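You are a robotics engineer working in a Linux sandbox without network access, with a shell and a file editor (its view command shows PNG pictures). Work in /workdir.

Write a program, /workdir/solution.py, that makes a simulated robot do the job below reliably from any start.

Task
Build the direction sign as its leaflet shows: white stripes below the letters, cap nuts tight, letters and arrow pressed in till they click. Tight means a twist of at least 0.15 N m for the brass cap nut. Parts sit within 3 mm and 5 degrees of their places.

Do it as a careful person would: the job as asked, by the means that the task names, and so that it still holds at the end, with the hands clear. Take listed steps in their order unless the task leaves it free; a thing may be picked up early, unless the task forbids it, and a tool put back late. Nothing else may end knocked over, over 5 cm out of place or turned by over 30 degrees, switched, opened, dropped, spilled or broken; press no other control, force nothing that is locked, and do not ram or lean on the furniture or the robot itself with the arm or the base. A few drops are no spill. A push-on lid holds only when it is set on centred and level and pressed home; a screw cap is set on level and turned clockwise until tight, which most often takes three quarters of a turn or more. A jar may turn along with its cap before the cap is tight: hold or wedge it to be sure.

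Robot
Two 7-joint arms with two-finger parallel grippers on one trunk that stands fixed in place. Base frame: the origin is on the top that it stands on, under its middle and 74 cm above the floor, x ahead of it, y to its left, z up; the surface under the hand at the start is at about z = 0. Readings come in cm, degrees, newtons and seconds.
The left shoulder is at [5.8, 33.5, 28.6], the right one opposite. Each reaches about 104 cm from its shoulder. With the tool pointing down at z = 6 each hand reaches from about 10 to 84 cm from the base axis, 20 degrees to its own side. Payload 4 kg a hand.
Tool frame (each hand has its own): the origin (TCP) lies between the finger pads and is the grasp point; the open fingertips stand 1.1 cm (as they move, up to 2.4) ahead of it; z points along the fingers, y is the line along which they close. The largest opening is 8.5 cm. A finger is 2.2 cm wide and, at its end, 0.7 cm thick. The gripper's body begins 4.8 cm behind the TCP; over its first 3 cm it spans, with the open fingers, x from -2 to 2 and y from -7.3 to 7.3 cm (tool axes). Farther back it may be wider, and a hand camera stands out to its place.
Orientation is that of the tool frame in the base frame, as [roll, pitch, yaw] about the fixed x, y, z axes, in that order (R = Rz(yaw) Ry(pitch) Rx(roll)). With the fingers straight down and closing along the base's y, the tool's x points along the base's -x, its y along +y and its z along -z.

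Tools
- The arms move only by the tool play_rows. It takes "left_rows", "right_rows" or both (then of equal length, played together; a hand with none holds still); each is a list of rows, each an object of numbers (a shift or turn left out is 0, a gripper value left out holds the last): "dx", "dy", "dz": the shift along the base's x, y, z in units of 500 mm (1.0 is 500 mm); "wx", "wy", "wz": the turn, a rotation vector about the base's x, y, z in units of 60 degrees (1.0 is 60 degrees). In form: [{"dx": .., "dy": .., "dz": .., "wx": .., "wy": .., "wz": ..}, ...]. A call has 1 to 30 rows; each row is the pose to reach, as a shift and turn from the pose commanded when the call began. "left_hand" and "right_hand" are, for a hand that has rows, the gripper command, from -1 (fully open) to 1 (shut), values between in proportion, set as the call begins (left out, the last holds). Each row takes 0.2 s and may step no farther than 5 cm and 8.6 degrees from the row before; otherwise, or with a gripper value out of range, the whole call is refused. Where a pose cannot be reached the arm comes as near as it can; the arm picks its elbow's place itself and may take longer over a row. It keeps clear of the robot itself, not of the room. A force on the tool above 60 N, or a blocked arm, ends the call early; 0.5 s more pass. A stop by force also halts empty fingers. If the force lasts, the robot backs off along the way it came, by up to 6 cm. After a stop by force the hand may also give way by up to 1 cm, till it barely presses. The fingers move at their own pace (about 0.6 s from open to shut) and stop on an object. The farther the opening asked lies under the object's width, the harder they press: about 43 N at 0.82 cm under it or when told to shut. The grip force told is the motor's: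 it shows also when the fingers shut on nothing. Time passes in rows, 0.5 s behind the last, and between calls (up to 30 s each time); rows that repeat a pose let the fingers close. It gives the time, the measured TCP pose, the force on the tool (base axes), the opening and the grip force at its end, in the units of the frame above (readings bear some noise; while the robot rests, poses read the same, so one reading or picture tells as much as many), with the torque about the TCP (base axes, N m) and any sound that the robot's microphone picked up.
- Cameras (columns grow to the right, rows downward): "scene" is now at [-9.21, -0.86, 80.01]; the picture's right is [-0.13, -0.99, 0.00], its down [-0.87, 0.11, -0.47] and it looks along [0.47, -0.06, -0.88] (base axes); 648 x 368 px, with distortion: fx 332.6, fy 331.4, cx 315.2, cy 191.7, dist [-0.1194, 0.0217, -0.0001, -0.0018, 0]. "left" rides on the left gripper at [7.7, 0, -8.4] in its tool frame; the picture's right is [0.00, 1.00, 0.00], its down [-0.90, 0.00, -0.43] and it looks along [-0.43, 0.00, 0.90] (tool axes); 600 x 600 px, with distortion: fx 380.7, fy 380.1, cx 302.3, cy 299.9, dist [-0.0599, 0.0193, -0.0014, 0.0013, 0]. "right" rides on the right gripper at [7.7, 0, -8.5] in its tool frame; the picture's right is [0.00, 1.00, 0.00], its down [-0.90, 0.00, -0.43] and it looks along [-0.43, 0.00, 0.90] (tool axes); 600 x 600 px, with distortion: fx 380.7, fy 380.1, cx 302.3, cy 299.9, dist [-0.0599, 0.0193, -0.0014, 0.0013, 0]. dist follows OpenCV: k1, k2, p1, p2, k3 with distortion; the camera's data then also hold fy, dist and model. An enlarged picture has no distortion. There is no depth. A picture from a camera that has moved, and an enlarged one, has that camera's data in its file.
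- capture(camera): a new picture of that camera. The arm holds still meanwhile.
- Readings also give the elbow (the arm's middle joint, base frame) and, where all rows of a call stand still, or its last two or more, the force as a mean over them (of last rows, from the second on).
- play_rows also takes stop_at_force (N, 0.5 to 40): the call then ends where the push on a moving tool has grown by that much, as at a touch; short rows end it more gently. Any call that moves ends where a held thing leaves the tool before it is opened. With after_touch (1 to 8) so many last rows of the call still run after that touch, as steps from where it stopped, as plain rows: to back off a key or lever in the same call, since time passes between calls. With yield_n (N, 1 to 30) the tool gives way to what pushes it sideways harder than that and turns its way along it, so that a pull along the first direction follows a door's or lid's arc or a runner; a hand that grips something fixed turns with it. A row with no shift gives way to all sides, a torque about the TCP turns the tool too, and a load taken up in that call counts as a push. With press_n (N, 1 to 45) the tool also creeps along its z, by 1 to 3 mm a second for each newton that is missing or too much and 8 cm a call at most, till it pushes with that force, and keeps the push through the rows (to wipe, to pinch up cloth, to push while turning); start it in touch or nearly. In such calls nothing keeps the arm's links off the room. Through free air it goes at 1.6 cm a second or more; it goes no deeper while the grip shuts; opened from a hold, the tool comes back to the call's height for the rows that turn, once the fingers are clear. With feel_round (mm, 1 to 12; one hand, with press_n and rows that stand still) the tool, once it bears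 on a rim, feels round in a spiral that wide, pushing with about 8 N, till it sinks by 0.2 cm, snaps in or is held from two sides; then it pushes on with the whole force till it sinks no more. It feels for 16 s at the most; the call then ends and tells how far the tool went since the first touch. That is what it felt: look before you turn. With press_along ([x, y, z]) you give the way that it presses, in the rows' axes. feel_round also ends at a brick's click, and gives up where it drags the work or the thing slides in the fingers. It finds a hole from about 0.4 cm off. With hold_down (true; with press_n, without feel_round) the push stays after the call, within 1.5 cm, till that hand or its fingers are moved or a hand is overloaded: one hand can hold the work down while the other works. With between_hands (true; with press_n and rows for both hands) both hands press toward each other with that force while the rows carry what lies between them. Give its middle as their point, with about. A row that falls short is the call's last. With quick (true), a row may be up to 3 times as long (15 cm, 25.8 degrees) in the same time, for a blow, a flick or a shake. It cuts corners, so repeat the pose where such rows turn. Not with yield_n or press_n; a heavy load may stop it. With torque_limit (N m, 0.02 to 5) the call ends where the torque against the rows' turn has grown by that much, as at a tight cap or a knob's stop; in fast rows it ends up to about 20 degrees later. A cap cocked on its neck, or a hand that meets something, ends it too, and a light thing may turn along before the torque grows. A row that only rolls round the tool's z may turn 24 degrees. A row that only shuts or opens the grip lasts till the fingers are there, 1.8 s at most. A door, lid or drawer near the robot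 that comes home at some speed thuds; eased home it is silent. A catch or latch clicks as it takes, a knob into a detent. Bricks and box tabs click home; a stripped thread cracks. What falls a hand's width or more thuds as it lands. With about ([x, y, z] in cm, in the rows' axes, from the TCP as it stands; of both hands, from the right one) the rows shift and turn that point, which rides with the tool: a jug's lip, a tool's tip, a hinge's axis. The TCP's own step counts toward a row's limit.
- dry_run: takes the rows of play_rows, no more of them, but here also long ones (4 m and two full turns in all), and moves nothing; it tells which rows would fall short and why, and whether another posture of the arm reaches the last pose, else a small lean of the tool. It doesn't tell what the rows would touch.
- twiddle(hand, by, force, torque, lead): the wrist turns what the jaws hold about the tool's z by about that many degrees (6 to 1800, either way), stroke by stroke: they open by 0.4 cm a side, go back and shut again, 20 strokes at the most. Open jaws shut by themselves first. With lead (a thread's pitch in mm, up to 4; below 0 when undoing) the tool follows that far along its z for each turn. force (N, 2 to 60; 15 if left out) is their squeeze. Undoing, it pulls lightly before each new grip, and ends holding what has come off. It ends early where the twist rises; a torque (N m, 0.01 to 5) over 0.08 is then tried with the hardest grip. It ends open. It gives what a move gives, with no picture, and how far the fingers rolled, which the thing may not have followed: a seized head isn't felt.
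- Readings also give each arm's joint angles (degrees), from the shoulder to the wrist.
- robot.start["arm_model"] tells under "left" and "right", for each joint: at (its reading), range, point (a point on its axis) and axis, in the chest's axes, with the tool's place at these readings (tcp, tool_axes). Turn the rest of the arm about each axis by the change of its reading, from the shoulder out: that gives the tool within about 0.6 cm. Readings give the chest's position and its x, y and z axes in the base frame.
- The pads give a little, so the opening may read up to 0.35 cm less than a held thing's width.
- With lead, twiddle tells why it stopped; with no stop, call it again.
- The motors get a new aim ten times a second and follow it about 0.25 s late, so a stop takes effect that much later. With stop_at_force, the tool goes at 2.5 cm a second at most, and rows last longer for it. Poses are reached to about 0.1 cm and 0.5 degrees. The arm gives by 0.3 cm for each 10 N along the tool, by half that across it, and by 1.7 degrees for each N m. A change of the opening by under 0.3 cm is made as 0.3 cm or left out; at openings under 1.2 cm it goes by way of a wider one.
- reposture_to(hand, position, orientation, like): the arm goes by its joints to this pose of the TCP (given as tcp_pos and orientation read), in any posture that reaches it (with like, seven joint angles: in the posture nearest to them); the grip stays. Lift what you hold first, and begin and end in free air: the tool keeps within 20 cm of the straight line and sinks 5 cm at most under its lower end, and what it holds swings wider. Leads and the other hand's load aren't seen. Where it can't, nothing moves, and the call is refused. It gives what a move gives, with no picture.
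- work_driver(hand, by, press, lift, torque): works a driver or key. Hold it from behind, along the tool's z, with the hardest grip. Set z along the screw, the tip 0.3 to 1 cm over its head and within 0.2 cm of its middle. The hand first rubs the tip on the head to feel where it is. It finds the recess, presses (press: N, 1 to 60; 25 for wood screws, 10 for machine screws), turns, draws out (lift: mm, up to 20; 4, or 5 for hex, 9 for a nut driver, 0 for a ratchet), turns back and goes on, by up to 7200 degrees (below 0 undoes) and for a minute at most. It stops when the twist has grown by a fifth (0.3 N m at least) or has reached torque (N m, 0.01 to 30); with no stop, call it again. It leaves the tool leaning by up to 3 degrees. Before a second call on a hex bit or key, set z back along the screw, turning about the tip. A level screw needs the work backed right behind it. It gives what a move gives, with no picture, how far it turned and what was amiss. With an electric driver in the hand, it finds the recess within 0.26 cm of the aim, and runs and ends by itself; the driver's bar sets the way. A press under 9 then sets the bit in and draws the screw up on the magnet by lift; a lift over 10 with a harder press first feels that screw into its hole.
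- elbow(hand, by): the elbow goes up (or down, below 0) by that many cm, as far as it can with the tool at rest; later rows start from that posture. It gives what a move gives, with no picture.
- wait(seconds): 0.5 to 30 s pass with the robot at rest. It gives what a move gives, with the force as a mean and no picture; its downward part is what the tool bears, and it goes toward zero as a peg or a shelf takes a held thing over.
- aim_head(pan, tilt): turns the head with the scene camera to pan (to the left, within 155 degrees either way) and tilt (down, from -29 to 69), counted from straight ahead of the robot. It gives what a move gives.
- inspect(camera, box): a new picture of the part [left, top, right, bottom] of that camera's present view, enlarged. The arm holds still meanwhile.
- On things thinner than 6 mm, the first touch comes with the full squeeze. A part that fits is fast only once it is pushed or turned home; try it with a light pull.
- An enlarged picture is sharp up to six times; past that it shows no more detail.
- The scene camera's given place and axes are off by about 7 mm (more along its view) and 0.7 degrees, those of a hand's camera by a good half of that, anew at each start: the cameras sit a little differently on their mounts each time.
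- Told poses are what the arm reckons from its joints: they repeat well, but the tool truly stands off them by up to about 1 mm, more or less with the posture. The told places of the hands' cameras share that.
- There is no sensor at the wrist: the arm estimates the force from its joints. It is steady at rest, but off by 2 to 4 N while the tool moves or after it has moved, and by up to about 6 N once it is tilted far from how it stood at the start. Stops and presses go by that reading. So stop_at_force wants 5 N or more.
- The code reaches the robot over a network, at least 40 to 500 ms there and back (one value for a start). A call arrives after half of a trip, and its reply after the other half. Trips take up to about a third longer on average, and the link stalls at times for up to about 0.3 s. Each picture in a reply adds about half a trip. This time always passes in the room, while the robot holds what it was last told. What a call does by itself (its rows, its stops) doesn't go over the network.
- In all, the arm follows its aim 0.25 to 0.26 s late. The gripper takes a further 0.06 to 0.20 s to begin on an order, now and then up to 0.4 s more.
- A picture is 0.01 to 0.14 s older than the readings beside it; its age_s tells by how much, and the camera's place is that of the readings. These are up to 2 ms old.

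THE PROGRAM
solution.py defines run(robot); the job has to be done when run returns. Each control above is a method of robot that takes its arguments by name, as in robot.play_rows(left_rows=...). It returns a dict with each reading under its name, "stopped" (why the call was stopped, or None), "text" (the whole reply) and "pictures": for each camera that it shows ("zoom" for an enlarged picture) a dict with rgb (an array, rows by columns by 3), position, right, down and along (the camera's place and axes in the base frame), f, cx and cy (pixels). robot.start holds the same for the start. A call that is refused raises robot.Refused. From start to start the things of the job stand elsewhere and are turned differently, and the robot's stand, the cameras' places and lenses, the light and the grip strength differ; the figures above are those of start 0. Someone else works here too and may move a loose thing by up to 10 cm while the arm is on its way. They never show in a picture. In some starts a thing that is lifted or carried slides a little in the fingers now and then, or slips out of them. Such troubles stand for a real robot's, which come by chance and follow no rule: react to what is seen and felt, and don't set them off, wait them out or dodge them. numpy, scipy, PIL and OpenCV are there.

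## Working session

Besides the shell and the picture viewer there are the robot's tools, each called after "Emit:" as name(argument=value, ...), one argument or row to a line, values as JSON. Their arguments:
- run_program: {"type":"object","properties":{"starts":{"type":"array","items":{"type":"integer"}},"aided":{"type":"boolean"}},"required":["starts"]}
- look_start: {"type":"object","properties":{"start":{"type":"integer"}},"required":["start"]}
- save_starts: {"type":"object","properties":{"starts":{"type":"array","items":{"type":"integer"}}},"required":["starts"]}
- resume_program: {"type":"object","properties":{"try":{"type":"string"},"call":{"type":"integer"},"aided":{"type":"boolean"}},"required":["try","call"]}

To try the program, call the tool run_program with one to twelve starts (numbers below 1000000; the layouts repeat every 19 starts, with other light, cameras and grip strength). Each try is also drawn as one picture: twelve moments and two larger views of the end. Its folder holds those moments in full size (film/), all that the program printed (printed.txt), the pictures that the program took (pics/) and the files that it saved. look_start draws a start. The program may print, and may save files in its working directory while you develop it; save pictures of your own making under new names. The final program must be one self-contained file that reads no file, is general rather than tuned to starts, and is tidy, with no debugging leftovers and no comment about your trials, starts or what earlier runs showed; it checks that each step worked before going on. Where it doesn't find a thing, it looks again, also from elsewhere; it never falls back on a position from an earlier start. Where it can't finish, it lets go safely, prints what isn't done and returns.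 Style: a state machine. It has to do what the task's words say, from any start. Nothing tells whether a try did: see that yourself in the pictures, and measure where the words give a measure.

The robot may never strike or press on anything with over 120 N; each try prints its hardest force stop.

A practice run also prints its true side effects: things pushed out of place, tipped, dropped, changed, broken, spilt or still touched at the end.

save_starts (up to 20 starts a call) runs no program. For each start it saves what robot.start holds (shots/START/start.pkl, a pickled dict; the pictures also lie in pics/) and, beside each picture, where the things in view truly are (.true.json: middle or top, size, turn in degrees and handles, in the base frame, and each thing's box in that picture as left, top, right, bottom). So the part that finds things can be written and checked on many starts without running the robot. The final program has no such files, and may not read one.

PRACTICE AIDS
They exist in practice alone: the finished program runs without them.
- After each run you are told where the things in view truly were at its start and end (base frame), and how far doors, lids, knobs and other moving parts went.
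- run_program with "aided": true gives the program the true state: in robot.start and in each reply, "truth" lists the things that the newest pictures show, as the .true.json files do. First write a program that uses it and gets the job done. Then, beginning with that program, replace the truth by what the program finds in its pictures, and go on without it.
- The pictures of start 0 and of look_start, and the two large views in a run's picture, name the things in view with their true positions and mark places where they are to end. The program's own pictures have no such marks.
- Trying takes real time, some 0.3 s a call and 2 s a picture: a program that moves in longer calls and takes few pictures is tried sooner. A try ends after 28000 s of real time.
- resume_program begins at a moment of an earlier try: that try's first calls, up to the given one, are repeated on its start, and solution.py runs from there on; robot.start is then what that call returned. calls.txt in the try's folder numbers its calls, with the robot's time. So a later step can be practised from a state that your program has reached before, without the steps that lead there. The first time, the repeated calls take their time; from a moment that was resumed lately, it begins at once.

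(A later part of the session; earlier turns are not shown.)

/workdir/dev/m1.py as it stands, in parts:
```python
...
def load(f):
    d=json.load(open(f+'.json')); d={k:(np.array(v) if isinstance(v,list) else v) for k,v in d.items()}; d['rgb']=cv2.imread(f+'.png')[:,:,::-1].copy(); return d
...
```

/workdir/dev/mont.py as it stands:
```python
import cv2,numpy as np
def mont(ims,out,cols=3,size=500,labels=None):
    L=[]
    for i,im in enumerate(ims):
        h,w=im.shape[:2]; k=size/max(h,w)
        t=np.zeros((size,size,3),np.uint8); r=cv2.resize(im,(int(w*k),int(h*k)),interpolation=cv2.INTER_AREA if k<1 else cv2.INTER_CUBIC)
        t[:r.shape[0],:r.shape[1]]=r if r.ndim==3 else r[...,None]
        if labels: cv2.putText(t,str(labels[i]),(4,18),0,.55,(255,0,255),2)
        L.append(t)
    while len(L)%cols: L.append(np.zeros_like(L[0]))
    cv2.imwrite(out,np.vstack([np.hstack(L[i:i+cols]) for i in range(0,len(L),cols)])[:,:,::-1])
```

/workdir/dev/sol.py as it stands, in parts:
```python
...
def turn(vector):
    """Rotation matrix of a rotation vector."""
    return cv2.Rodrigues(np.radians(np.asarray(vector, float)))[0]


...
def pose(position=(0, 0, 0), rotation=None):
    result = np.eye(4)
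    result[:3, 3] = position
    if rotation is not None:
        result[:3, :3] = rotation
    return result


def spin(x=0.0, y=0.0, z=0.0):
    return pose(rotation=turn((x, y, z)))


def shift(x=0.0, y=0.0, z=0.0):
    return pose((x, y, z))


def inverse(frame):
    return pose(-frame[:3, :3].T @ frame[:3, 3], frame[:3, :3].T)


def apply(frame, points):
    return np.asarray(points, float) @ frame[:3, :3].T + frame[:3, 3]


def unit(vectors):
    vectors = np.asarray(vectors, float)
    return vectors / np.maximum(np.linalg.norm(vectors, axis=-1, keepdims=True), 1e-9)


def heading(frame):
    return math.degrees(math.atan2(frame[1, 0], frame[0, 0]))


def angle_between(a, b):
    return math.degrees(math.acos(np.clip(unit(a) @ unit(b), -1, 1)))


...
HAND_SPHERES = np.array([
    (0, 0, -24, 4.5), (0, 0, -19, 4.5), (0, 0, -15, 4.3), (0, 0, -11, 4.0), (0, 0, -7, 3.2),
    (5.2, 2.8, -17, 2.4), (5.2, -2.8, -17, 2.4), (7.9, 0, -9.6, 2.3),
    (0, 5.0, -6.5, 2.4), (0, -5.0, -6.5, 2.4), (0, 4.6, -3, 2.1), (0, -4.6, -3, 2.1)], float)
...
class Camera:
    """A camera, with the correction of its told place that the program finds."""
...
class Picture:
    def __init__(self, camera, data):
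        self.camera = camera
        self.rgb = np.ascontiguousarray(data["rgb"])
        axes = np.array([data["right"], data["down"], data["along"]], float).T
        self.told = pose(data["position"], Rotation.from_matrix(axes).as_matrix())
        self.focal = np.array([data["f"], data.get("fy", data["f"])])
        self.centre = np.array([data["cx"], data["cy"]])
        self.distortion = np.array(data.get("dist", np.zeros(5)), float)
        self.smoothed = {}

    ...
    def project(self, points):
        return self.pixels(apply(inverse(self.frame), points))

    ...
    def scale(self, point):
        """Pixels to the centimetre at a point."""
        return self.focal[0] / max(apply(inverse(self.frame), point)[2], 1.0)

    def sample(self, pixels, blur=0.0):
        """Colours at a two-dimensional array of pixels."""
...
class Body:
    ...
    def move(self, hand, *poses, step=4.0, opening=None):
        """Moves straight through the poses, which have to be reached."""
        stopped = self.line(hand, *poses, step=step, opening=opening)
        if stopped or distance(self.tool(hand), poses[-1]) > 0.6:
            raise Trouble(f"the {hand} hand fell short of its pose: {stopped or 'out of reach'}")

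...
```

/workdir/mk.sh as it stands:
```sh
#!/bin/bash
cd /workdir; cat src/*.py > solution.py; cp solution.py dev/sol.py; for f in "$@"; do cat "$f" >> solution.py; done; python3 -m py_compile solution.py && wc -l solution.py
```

View /workdir/view/a.png

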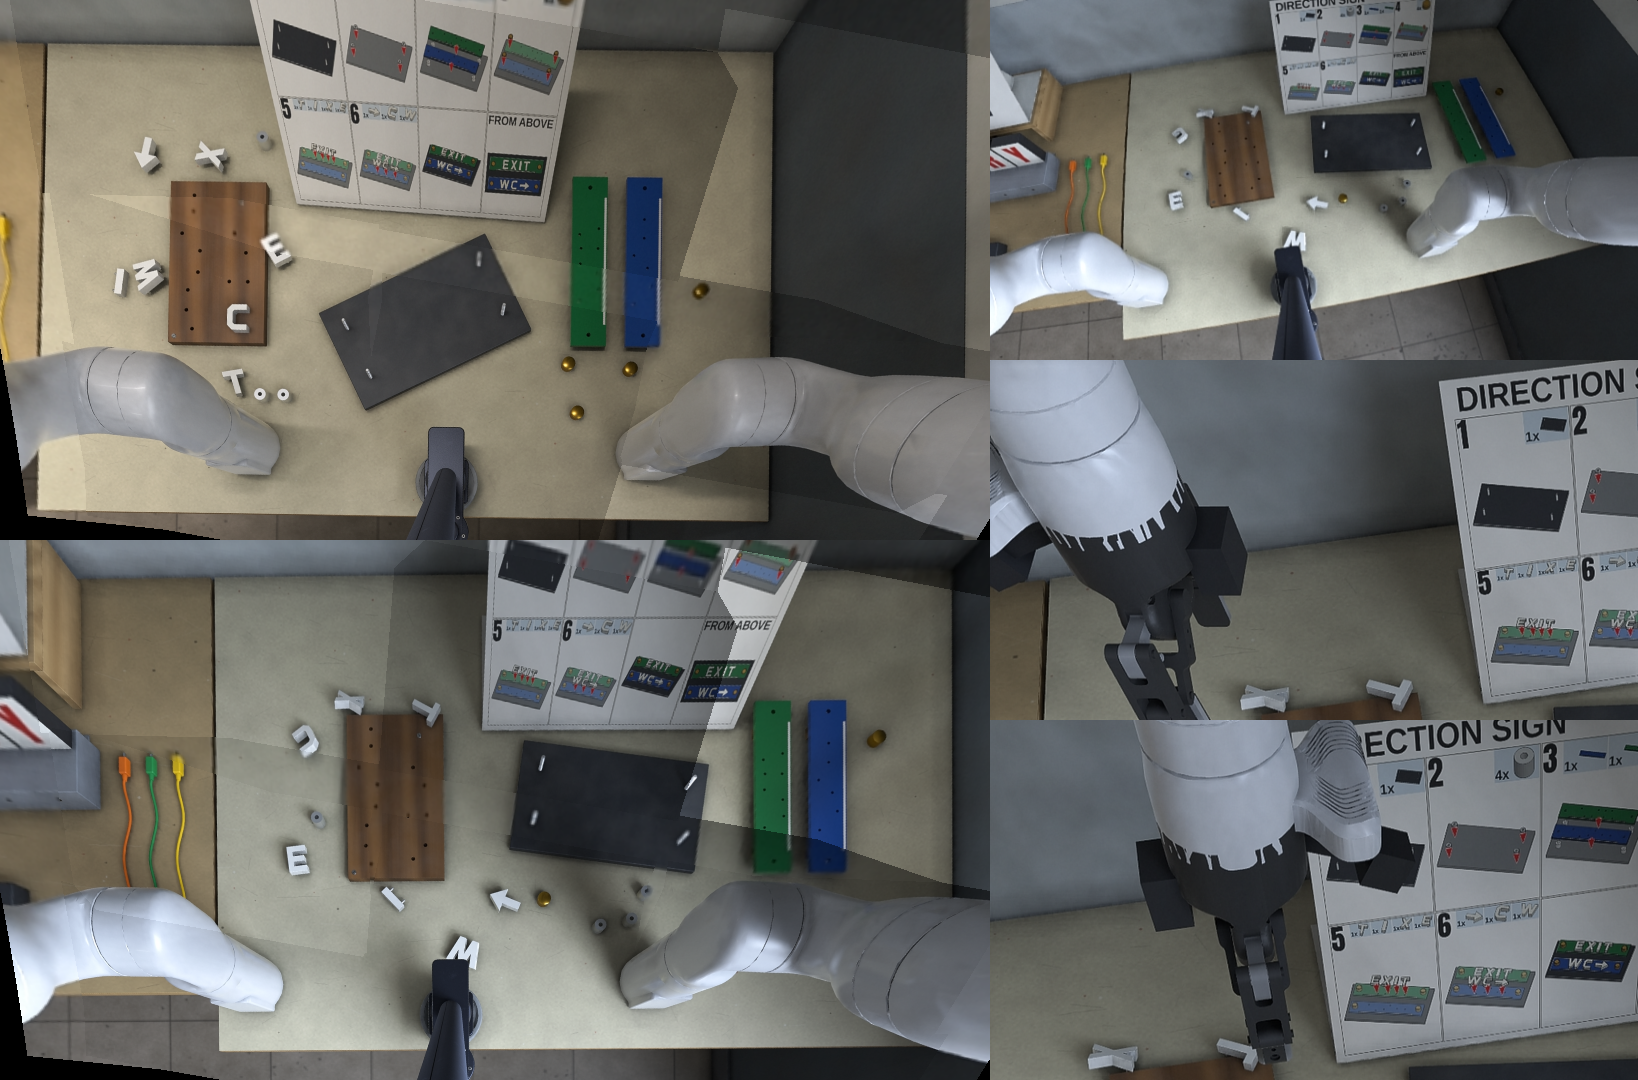

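```bash
cd /workdir/dev; python3 -c "
from sol import *
import pickle,time
ims=[]
for s in (15,0):
  S=pickle.load(open(f'../runs/008_start{s}/S.pkl','rb')); c=Camera('scene',S['start'])
  p=Picture(c,S['hand2']); T=S['hand2T']
  X,Z=np.meshgrid(np.arange(-10,13,1/25),np.arange(-24,4,1/25))
  im=p.sample(p.project(apply(T,np.stack([X,0*X,Z],-1)))); im=(255*(im/255)**.6).astype(np.uint8); g=im.copy()
  for k in range(-10,13,2): g[:,(k+10)*25]=(255,0,0) if k%10==0 else (255,255,0)
  for k in range(-24,4,2): g[(k+24)*25]=(255,0,0) if k%10==0 else (255,255,0)
  ims.append(cv2.addWeighted(im,.6,g,.4,0)); print(apply(inverse(T),p.eye))
cv2.imwrite('../view/a.png',np.hstack(ims)[:,:,::-1])
"
```

```text
[  0.76731181  42.86354369 -49.58298049]
[  0.91696177  42.56984783 -49.7970796 ]
```

View /workdir/view/a.png

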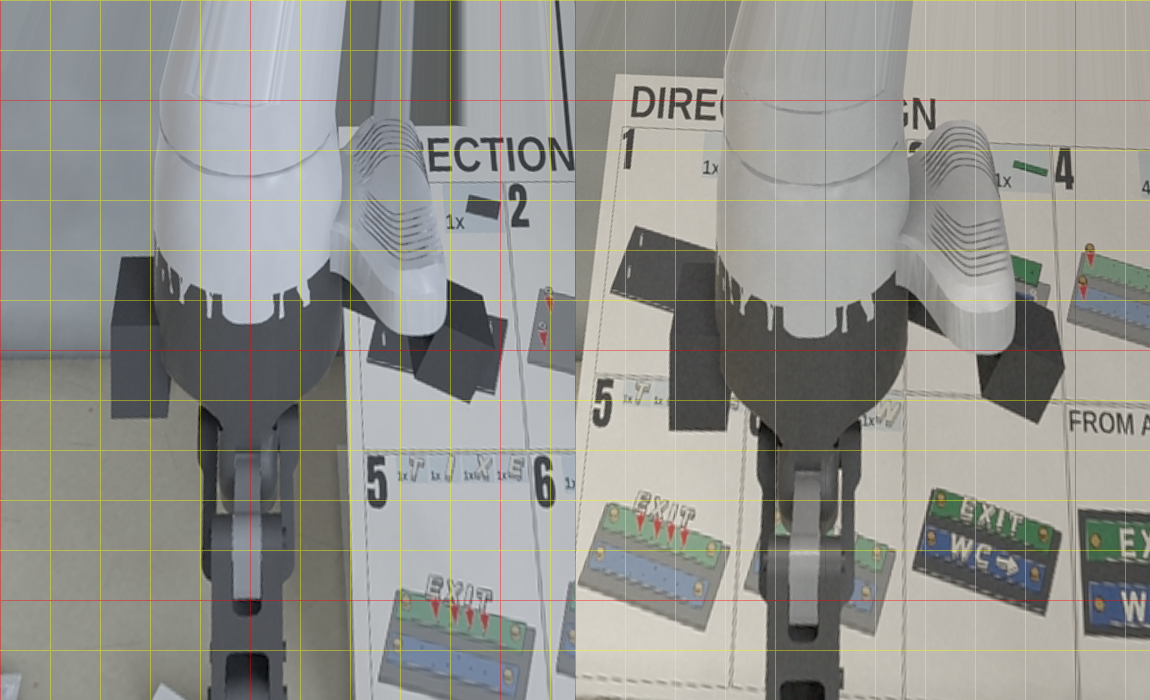

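```bash
cd /workdir
python3 - <<'EOF'
s=open('src/20_arm.py').read()
s=s.replace("(5.2, 2.8, -17, 2.4), (5.2, -2.8, -17, 2.4), (7.9, 0, -9.6, 2.3),","(5.6, 2.5, -15, 2.3), (5.6, -2.5, -15, 2.3), (8.2, 0, -10.5, 2.2), (-4.4, 0, -9.6, 1.7), (-4.4, 0, -11.5, 1.7),")
s=s.replace("(0, 0, -11, 4.0), (0, 0, -7, 3.2),","(0, 0, -11, 4.0), (0, 0, -7, 2.8),")
open('src/20_arm.py','w').write(s)
EOF
cat > src/40_shapes.py <<'EOF'

# ---------------------------------------------------------------- the shapes of the parts

UP = np.array([0, 0, 1.0])


def circle(radius, centre=(0, 0), corners=32):
    angles = np.arange(corners) * 2 * math.pi / corners
    return np.c_[np.cos(angles), np.sin(angles)] * radius + centre


def rectangle(length, width, centre=(0, 0)):
    return np.array([(-1, -1), (1, -1), (1, 1), (-1, 1)]) * (length / 2, width / 2) + centre


def mirrored(half, axis):
    """The outline made of a half and its mirror image."""
    half = np.array(half, float)
    other = half[::-1] * ((-1, 1) if axis == "y" else (1, -1))
    return np.array([*half, *(point for point in other if not np.isclose(half, point).all(axis=1).any())])


def along_outline(outline, spacing):
    """Evenly spread points on an outline, with the outline's direction at each."""
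    points, directions = [], []
    for start, end in zip(outline, np.roll(outline, -1, axis=0)):
        count = max(1, round(np.linalg.norm(end - start) / spacing))
        points.append(start + (end - start) * (np.arange(count)[:, None] + 0.5) / count)
        directions.append(np.tile(unit(end - start), (count, 1)))
    return np.concatenate(points), np.concatenate(directions)


class Prism:
    """An anticlockwise outline drawn up from bottom to top, with outlines marked on its top."""

    def __init__(self, outline, bottom, top, spacing=0.15, marks=(), ends=(True, True)):
        self.outline, self.bottom, self.top = np.array(outline, float), bottom, top
        self.low, self.high = self.outline.min(axis=0), self.outline.max(axis=0)
        self.cell = (self.high - self.low + 2).max() / 300
        columns, rows = np.ceil((self.high - self.low + 2) / self.cell).astype(int)
        inside = np.zeros((rows, columns), np.uint8)
        cv2.fillPoly(inside, [np.round((self.outline - self.low + 1) / self.cell * 16).astype(np.int32)], 1, shift=4)
        self.field = self.cell * (cv2.distanceTransform(1 - inside, cv2.DIST_L2, 5)
                                  - np.maximum(cv2.distanceTransform(inside, cv2.DIST_L2, 5) - 1, 0))
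        rows = []

        def add(points, directions, one_face, other_face, sharp):
            rows.append(np.column_stack([np.broadcast_to(value, (len(points), 3)) for value in
                                         (points, directions, one_face, other_face)] + [np.full(len(points), sharp)]))

        points, directions = (np.pad(value, ((0, 0), (0, 1))) for value in along_outline(self.outline, spacing))
        for height, face, shown in zip((bottom, top), (-UP, UP), ends):
            if shown:
                add(points + height * UP, directions, np.cross(directions, UP), face, True)
        normals = np.cross(np.pad(unit(np.roll(self.outline, -1, axis=0) - self.outline), ((0, 0), (0, 1))), UP)
        count = max(1, round((top - bottom) / min(spacing, 0.25)))
        heights = bottom + (top - bottom) * (np.arange(count) + 0.5) / count
        for corner, before, after in zip(self.outline, np.roll(normals, 1, axis=0), normals):
            add(np.c_[np.tile(corner, (count, 1)), heights], UP, before, after, before @ after < 0.9)
        for mark in marks:
            points, directions = (np.pad(value, ((0, 0), (0, 1))) for value in along_outline(np.array(mark), spacing))
            add(points + top * UP, directions, UP, UP, True)
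        self.edges = np.concatenate(rows)

    def across(self, points):
        """Signed distance from the outline."""
        index = np.round((points[..., :2] - self.low + 1) / self.cell)
        within = np.clip(index, 0, np.array(self.field.shape[::-1]) - 1).astype(int)
        return self.field[within[..., 1], within[..., 0]] + np.linalg.norm(index - within, axis=-1) * self.cell

    def gap(self, points):
        across, beyond = self.across(points), np.maximum(self.bottom - points[..., 2], points[..., 2] - self.top)
        return np.hypot(np.maximum(across, 0), np.maximum(beyond, 0)) + np.minimum(np.maximum(across, beyond), 0)

    def hides(self, points, eye, grow=0.0):
        """Which points the prism, grown by so much, hides from the eye."""
        rays = eye - points
        rays[np.abs(rays) < 1e-6] = 1e-6
        low, high = np.r_[self.low, self.bottom + 0.01] - grow, np.r_[self.high, self.top - 0.01] + grow
        first, second = (low - points) / rays, (high - points) / rays
        enter, leave = np.maximum(np.minimum(first, second).max(axis=1), 0), np.maximum(first, second).min(axis=1)
        hidden = leave > enter
        steps = enter[hidden, None] + (leave - enter)[hidden, None] * np.linspace(0.03, 0.97, 9)
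        passed = points[hidden, None] + steps[..., None] * rays[hidden, None]
        hidden[hidden] = self.across(passed).min(axis=1) < grow - 0.02 - self.cell / 2
        return hidden


class Shape:
    """A rigid thing made of prisms. Its origin is on its underside."""

    def __init__(self, *prisms):
        self.prisms = prisms
        self.edges = np.concatenate([prism.edges for prism in prisms])
        self.corners = np.concatenate([np.c_[prism.outline, np.full(len(prism.outline), height)]
                                       for prism in prisms for height in (prism.bottom, prism.top)])
        self.outline, self.top = prisms[0].outline, prisms[0].top
        self.middle = np.array([0, 0, (prisms[0].bottom + self.top) / 2])
        self.radius = np.linalg.norm(self.corners - self.middle, axis=1).max()

    def gap(self, points):
        return np.min([prism.gap(points) for prism in self.prisms], axis=0)

    def hides(self, points, eye, grow=0.0):
        return np.any([prism.hides(points, eye, grow) for prism in self.prisms], axis=0)

    def edges_seen_from(self, eye):
        """Points on the edges that show from a place, and the edges' directions."""
        rays = unit(eye - self.edges[:, :3])
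        one, other = (np.sum(rays * self.edges[:, k:k + 3], axis=1) for k in (6, 9))
        edges = self.edges[np.where(self.edges[:, 12] > 0, np.maximum(one, other) > 0.1, one * other < 0)]
        edges = edges[~self.hides(edges[:, :3], eye)]
        return edges[:, :3], edges[:, 3:6]


PLATE_TOP, STUD_TOP, BARREL_HEIGHT, SLAT_THICKNESS, NUT_HEIGHT = 0.8, 4.3, 1.8, 0.6, 1.4
LETTER_THICKNESS, PIN_LENGTH, BOARD_TOP, REST_TOP = 1.2, 0.8, 1.4, 1.6
STUD_ALONG, ROW_ACROSS = 12.2, {"green": 4.0, "blue": -4.0}
STUDS = [(along, across) for across in ROW_ACROSS.values() for along in (-STUD_ALONG, STUD_ALONG)]

# For each letter: its slat, its place along the slat, its two pins and its outline.
LETTERS = {
    "E": ("green", -5.55, [(-1.05, 1.5), (0.8, -1.65)],
          mirrored([(-1.5, -2.1), (1.5, -2.1), (1.5, -1.2), (-0.6, -1.2), (-0.6, -0.45), (1.2, -0.45)], "x")),
    "X": ("green", -1.25, [(-0.82, -1.5), (0.82, 1.5)],
          mirrored([(0, -1.0), (0.6, -2.1), (1.7, -2.1), (0.55, 0), (1.7, 2.1), (0.6, 2.1), (0, 1.0)], "y")),
    "I": ("green", 2.15, [(0, -1.4), (0, 1.4)], rectangle(1.2, 4.2)),
    "T": ("green", 5.45, [(-1.0, 1.65), (0, -1.5)],
          mirrored([(0.45, -2.1), (0.45, 1.2), (1.6, 1.2), (1.6, 2.1)], "y")),
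    "W": ("blue", -5.3, [(-1.8, 1.5), (1.2, -1.4)],
          mirrored([(0, 0.5), (0.65, -2.1), (1.75, -2.1), (2.6, 2.1), (1.6, 2.1), (1.15, 0), (0.5, 2.1)], "y")),
    "C": ("blue", 0.0, [(-1.05, -0.6), (1.0, 1.65)],
          mirrored([(-1.6, -1.3), (-0.8, -2.1), (1.6, -2.1), (1.6, -1.2), (-0.4, -1.2), (-0.7, -0.9)], "x")),
    "arrow": ("blue", 5.3, [(-1.4, 0), (1.7, 0)],
              mirrored([(-2.6, -0.6), (0.2, -0.6), (0.2, -1.9), (2.6, 0)], "x")),
}
BOARD_HOLES = [(-10.7, -3.85), (-8.5, -5.9), (-3.65, -6.2), (1.2, -5.8), (4.35, -3.95), (-8.5, 4.0), (-5.15, 3.85),
               (-3.65, -3.1), (-2.15, 2.2), (1.45, 1.9), (7.95, 3.0), (10.8, 3.0), (4.35, 4.95)]


def slat_shape(colour):
    marks = [circle(0.35, (along, 0), 16) for along in (-STUD_ALONG, STUD_ALONG)] + [rectangle(21, 0.35, (0, -2.45))]
    marks += [circle(0.235, (place + x, y), 12) for slat, place, pins, _ in LETTERS.values() if slat == colour for x, y in pins]
    return Shape(Prism(rectangle(28, 5.8), 0, SLAT_THICKNESS, 0.4, marks))


def letter_shape(pins, outline):
    return Shape(Prism(outline, 0, LETTER_THICKNESS),
                 *(Prism(circle(0.2, pin, 20), -0.5, 0, 0.1, ends=(False, False)) for pin in pins),
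                 *(Prism(circle(0.12, pin, 20), -PIN_LENGTH, -0.65, 0.2, ends=(False, False)) for pin in pins))


SHAPES = {name: letter_shape(pins, outline) for name, (_, _, pins, outline) in LETTERS.items()}
SHAPES.update(
    green=slat_shape("green"), blue=slat_shape("blue"),
    barrel=Shape(Prism(circle(0.9), 0, BARREL_HEIGHT, marks=[circle(0.33, corners=20)])),
    nut=Shape(Prism(circle(1.095, corners=40), 0, NUT_HEIGHT)),
    board=Shape(Prism(rectangle(28, 16), 0, BOARD_TOP, 0.6, [circle(0.34, hole, 12) for hole in BOARD_HOLES])),
    plate=Shape(Prism(rectangle(31, 18), 0, PLATE_TOP, 0.6),
                *(Prism(circle(0.29, stud, 20), PLATE_TOP, STUD_TOP - 0.1, ends=(False, True)) for stud in STUDS)))

EOF
cat > src/45_fitting.py <<'EOF'

# ---------------------------------------------------------------- fitting shapes to pictures

FREE = (5, 5, 5, 60, 60, 60)                # how far a fit may leave its guess: x, y, z and the turns about them
LEVEL = (5, 5, 0.1, 0.3, 0.3, 60)
COARSE_TO_FINE = (0.3, 0.2, 0.13, 0.08, 0.05, 0.03, 0.02)


class Edges:
    """The colour edges that a picture shows near the edges of a shape at a pose."""

    def __init__(self, picture, shape, frame, reach, cover=()):
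        self.picture = picture
        eye = picture.eye
        local, directions = shape.edges_seen_from(apply(inverse(frame), eye))
        points = apply(frame, local)
        pixels = picture.project(points)
        along = (picture.project(points + 0.01 * directions @ frame[:3, :3].T) - pixels) * 100
        self.scale = picture.scale(points.mean(axis=0)) if len(points) else 1.0
        keep = picture.inside(pixels, 4) & (np.linalg.norm(along, axis=1) > 0.25 * self.scale)
        for other, place in (*cover, *picture.cover):
            back = inverse(place)
            keep[keep] = ~other.hides(apply(back, points[keep]), apply(back, eye), 0.08)
        self.local, self.pixels, along = local[keep], pixels[keep], unit(along[keep])
        self.normals = along[:, ::-1] * (1, -1)
        self.width = max(reach * self.scale, 0.7)
        if not len(self.local):
            self.offsets = self.strengths = np.zeros((0, 1))
            return
        step = max(0.5, self.width / 6)
        offsets = np.arange(-17, 18) * step
        lines = self.pixels[:, None] + offsets[:, None] * self.normals[:, None]
        blur = float(np.clip(step, 1.0, 2.5))
        colours = sum(picture.sample(lines + k * blur * along[:, None], blur) for k in (-1.5, 0, 1.5)) / 3
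        slope = np.linalg.norm(colours[:, 2:] - colours[:, :-2], axis=2) / (2 * step) * math.hypot(blur, 0.8)
        slope = slope / (25 + 0.5 * colours[:, 1:-1].mean(axis=2))
        before, peak, after = slope[:, :-2], slope[:, 1:-1], slope[:, 2:]
        self.offsets = offsets[2:-2] + step * np.clip((after - before) / np.maximum(2 * (2 * peak - before - after), 1e-9), -0.5, 0.5)
        self.strengths = np.where((peak >= before) & (peak > after), peak ** 2 / (peak ** 2 + 0.05 ** 2), 0)

    def match(self, frame):
        """The points, how far the picture's edges lie from them in pixels, and how sure that is."""
        points = apply(frame, self.local)
        moved = np.sum((self.picture.project(points) - self.pixels) * self.normals, axis=1)
        apart = self.offsets - moved[:, None]
        weights = self.strengths * np.exp(-0.5 * (apart / self.width) ** 2)
        total = weights.sum(axis=1)
        return points, (weights * apart).sum(axis=1) / np.maximum(total, 1e-9), np.minimum(total, 1)

    def slopes(self, points):
        """How the points' pixels move along the normals as the points move."""
        view = self.picture.frame
        local = apply(inverse(view), points)
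        across = self.normals * self.picture.focal / local[:, 2:]
        return np.c_[across, -np.sum(across * local[:, :2], axis=1) / local[:, 2]] @ view[:3, :3].T


def twist_rows(slopes, points, frame):
    """Slopes by a shift and a turn in a frame's own axes."""
    rotation = frame[:3, :3]
    return np.c_[slopes @ rotation, np.cross(points - frame[:3, 3], slopes) @ rotation * math.pi / 180]


def twist_between(first, second):
    change = inverse(first) @ second
    return np.r_[change[:3, 3], np.degrees(cv2.Rodrigues(change[:3, :3])[0][:, 0])]


def twisted(frame, twist):
    return frame @ pose(twist[:3], turn(twist[3:]))


def adjust(items, pictures, reaches=COARSE_TO_FINE, camera=None, cover=()):
    """Fits (shape, guess, freedom) items to the pictures, and with them a camera's correction if one
    is given. Returns the poses."""
    guesses = [guess for _, guess, _ in items] + ([np.eye(4)] if camera else [])
    frames = guesses[:len(items)] + ([camera.correction] if camera else [])
    stiffness = 1 / np.concatenate([freedom for _, _, freedom in items] + ([(1, 1, 1, 1, 1, 1)] if camera else [])) ** 2
    for reach in reaches:
        found = [(k, Edges(picture, item[0], frames[k], reach, cover)) for k, item in enumerate(items) for picture in pictures]
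        for _ in range(3):
            normal = np.diag(stiffness)
            pull = -stiffness * np.concatenate([twist_between(*pair) for pair in zip(guesses, frames)])
            for k, edges in found:
                points, apart, sure = edges.match(frames[k])
                slopes = edges.slopes(points)
                rows = np.zeros((len(points), len(pull)))
                rows[:, 6 * k:6 * k + 6] = twist_rows(slopes, points, frames[k])
                if camera:
                    rows[:, -6:] = -twist_rows(slopes, points, edges.picture.frame)
                weights = sure / (1.5 * edges.width) ** 2
                normal += rows.T @ (rows * weights[:, None])
                pull += rows.T @ (apart * weights)
            change = np.linalg.solve(normal, pull).reshape(-1, 6)
            frames = [twisted(frame, twist) for frame, twist in zip(frames, change)]
            if camera:
                camera.correction = frames[-1]
    return frames[:len(items)]


def support(shape, frame, pictures, cover=(), reach=0.03):
    """How much of a shape's edges the pictures bear out, from 0 to 1."""
    shares = []
    for picture in pictures:
        sure = Edges(picture, shape, frame, reach, cover).match(frame)[2]
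        shares.append(sure.sum() / max(len(sure), 25))
    return float(np.mean(shares))


def fit(shape, guess, pictures, freedom=FREE, reaches=COARSE_TO_FINE, cover=()):
    frame, = adjust([(shape, guess, np.array(freedom, float))], pictures, reaches, cover=cover)
    return frame, support(shape, frame, pictures, cover)

EOF
sed -i 's/        self.smoothed = {}/        self.smoothed = {}\n        self.cover = []         # shapes and poses of what stands in the view/' src/25_pictures.py
./mk.sh; cat > dev/t.py <<'EOF'
from sol import *
from mont import mont
import pickle,time,json
np.set_printoptions(precision=3,suppress=True,linewidth=170)
def draw(pic,items,cover=()):
    im=pic.rgb.copy()
    for sh,T in items:
        e=Edges(pic,sh,T,0.03,cover); s=e.match(T)[2]
        for (u,v),w in zip(e.pixels,s): cv2.circle(im,(int(u*16),int(v*16)),24,(0,200,0) if w>.5 else (255,0,0),-1,cv2.LINE_AA,4)
    return im
def cams(start,cal=True):
    C={n:Camera(n,start) for n in ('scene','left','right')}
    if cal:
        C['right'].correction=twisted(np.eye(4),np.array([-0.087,-0.009,0.735,-0.636,-0.145,-0.537])); C['left'].correction=twisted(np.eye(4),np.array([0.036,0.083,0.194,-0.177,0.09,0.239]))
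    return C
def fmt(T): return f"{T[:3,3]} yaw {heading(T):.1f} tilt {angle_between(T[:3,2],UP):.1f}"
EOF
cd dev; cat > t1.py <<'EOF'
from t import *
st=pickle.load(open('../shots/0/start.pkl','rb')); C=cams(st)
S=pickle.load(open('../runs/005_start0/S.pkl','rb'))
ims=[]
for n,cam,keys,g in (('E','left',['e_top','e_side'],shift(61.9,26.9,.8)@spin(z=-113)),('X','left',['x_top','x_side'],shift(34.1,41.6,.8)@spin(z=-93)),
   ('I','left',['i_top','i_side'],shift(48.7,37,.6)@spin(z=139)@spin(y=-90)@shift(z=-.2)),('T','left',['t_top','t_side'],shift(47.3,7.8,.6)@spin(z=86)@spin(y=18)),
   ('W','left',['w_top','w_side'],shift(27.6,11.8,.7)@spin(z=-150)@spin(-9,9)),('nut','right',['nut_top','nut_side'],shift(40.3,-32.3,0)),('barrel','right',['barrel_top','barrel_side'],shift(47.1,-7,0))):
    P=[Picture(C[cam],S[k]) for k in keys]; t=time.time(); T,s=fit(SHAPES[n],g,P); print(n,fmt(T),round(s,2),round(time.time()-t,2),apply(T,SHAPES[n].corners)[:,2].min().round(3))
    ims+=[draw(p,[(SHAPES[n],T)]) for p in P]
for n,cam,keys,g in (('green','right',['green0','green1','green2','green3','slats'],shift(37.2,-38,1.6)),('plate','right',['plate','studa0','studb0','studa1','studb1','studa3','studb3'],shift(33.3,-9.1)@spin(z=-91))):
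    P=[Picture(C[cam],S[k]) for k in keys]; t=time.time(); T,s=fit(SHAPES[n],g,P); print(n,fmt(T),round(s,2),round(time.time()-t,2))
    ims+=[draw(p,[(SHAPES[n],T)]) for p in P[:1]]
mont(ims,'../view/a.png',4,400)
EOF
python3 t1.py
```

```text
866 solution.py
E [61.995 26.937  0.768] yaw -113.4 tilt 0.4 0.96 0.1 -0.044
X [34.168 41.605  0.785] yaw -93.1 tilt 0.8 0.91 0.06 -0.034
I [48.672 37.211  0.574] yaw 151.0 tilt 89.4 0.97 0.05 -0.031
T [47.435  7.736  0.601] yaw 86.2 tilt 17.7 0.97 0.06 -0.071
W [27.721 11.874  0.656] yaw -150.2 tilt 12.1 0.78 0.07 -0.126
nut [ 40.224 -32.1    -0.101] yaw -22.7 tilt 6.9 0.84 0.04 -0.232
barrel [47.121 -6.858 -0.046] yaw 6.2 tilt 2.8 0.62 0.04 -0.09
green [ 37.134 -37.988   1.816] yaw -0.0 tilt 1.7 0.7 0.15
plate [33.23  -9.064  0.161] yaw -90.5 tilt 0.7 0.56 0.22
```

View /workdir/view/a.png

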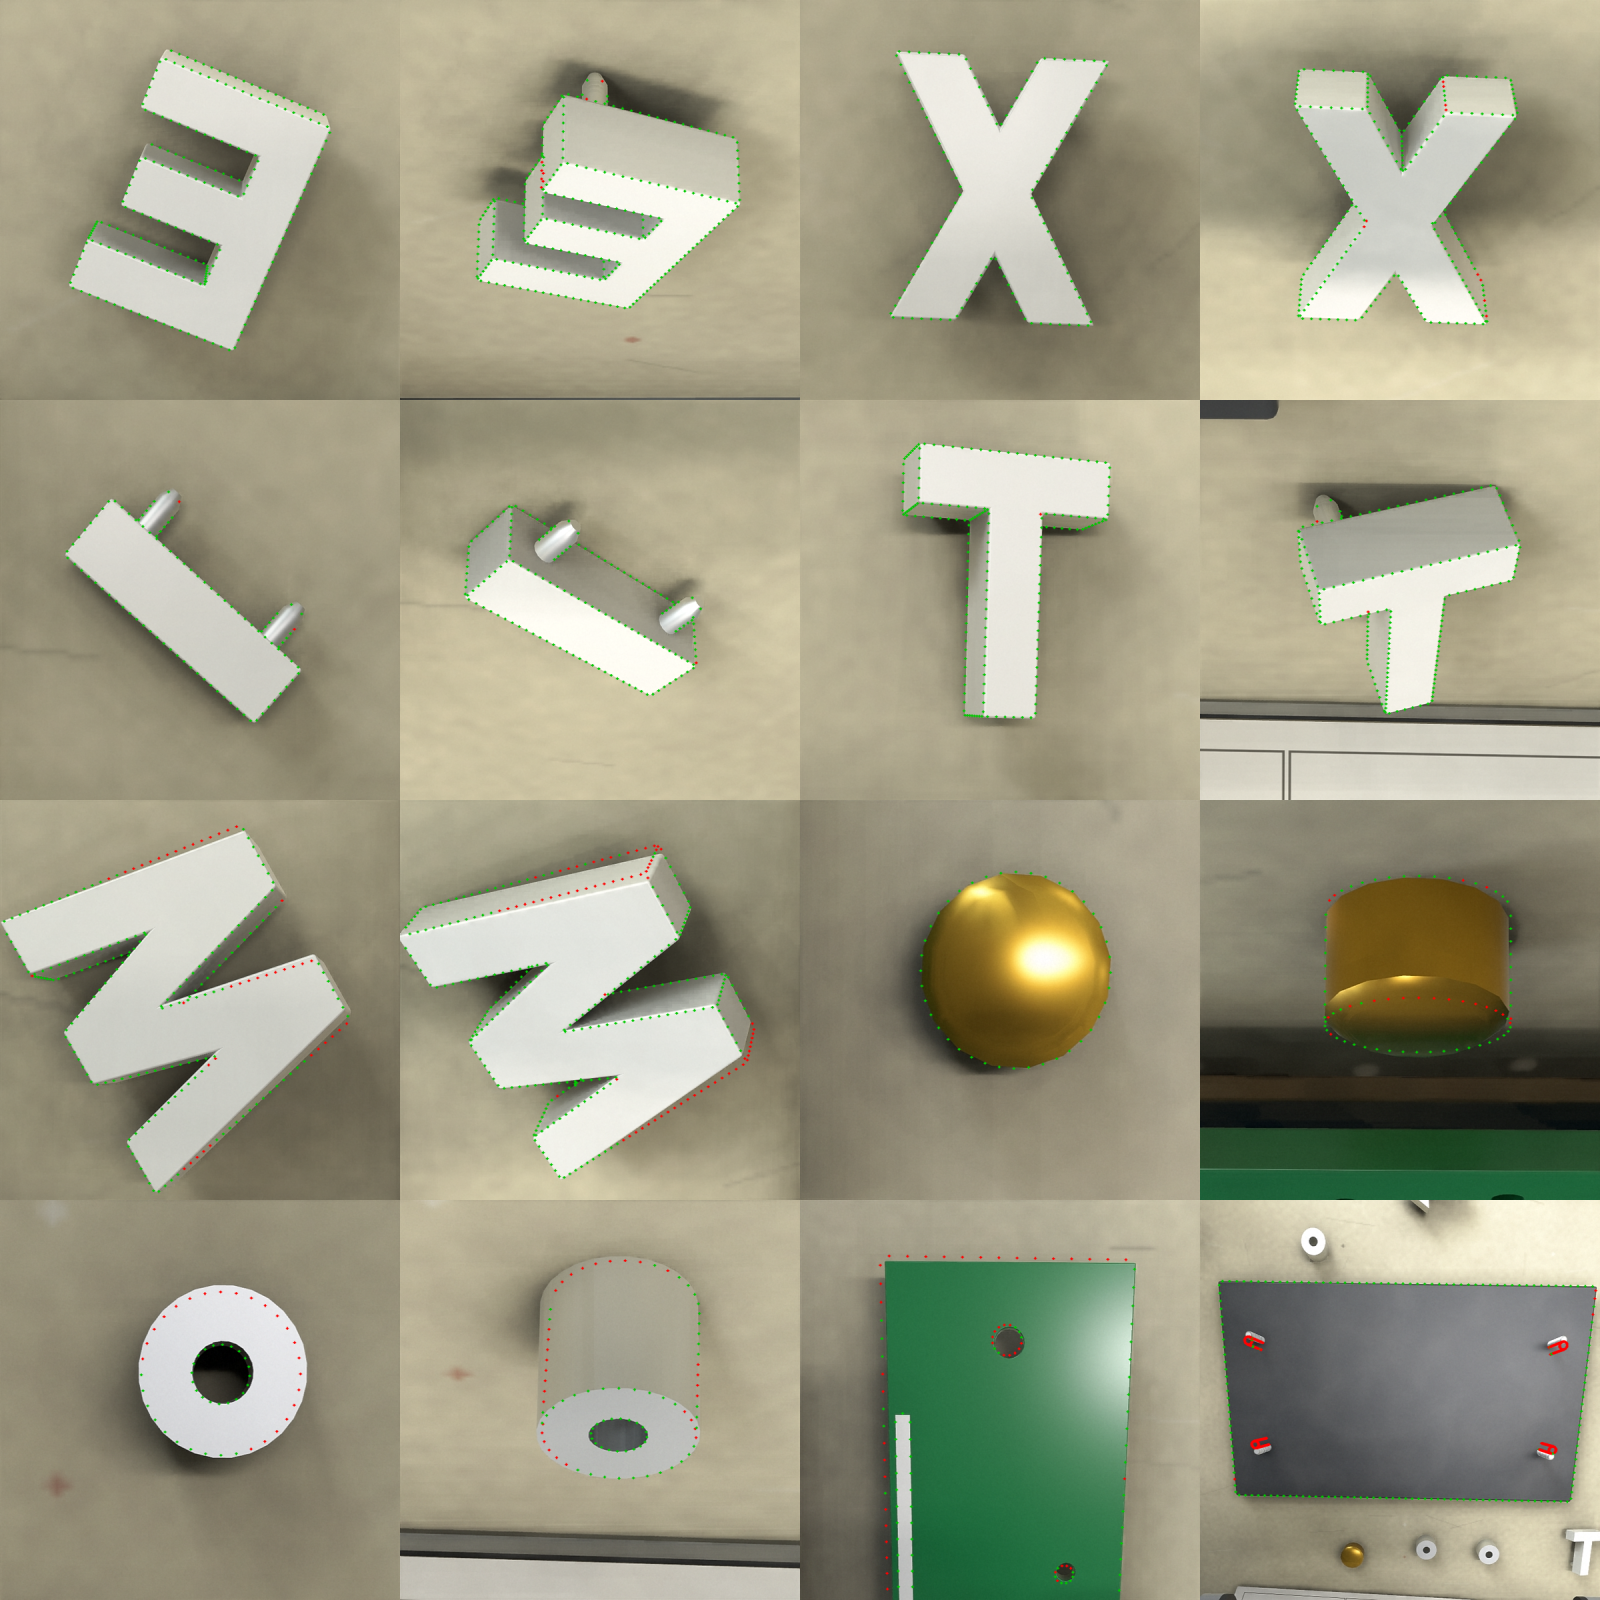

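```bash
cd /workdir; ls; cat mk.sh; wc -l src/*.py dev/*.py exp/*.py
```

```text
__pycache__
dev
exp
mk.sh
pics
runs
shots
solution.py
src
start0
view
#!/bin/bash
cd /workdir; cat src/*.py > solution.py; cp solution.py dev/sol.py; for f in "$@"; do cat "$f" >> solution.py; done; python3 -m py_compile solution.py && wc -l solution.py
    84 src/10_geometry.py
   126 src/20_arm.py
   104 src/25_pictures.py
   278 src/30_body.py
   161 src/40_shapes.py
   113 src/45_fitting.py
    58 dev/ba.py
    50 dev/base.py
    43 dev/m1.py
    11 dev/mont.py
   866 dev/sol.py
    16 dev/t.py
    13 dev/t1.py
    44 exp/e1.py
    22 exp/e2.py
  1989 total
```

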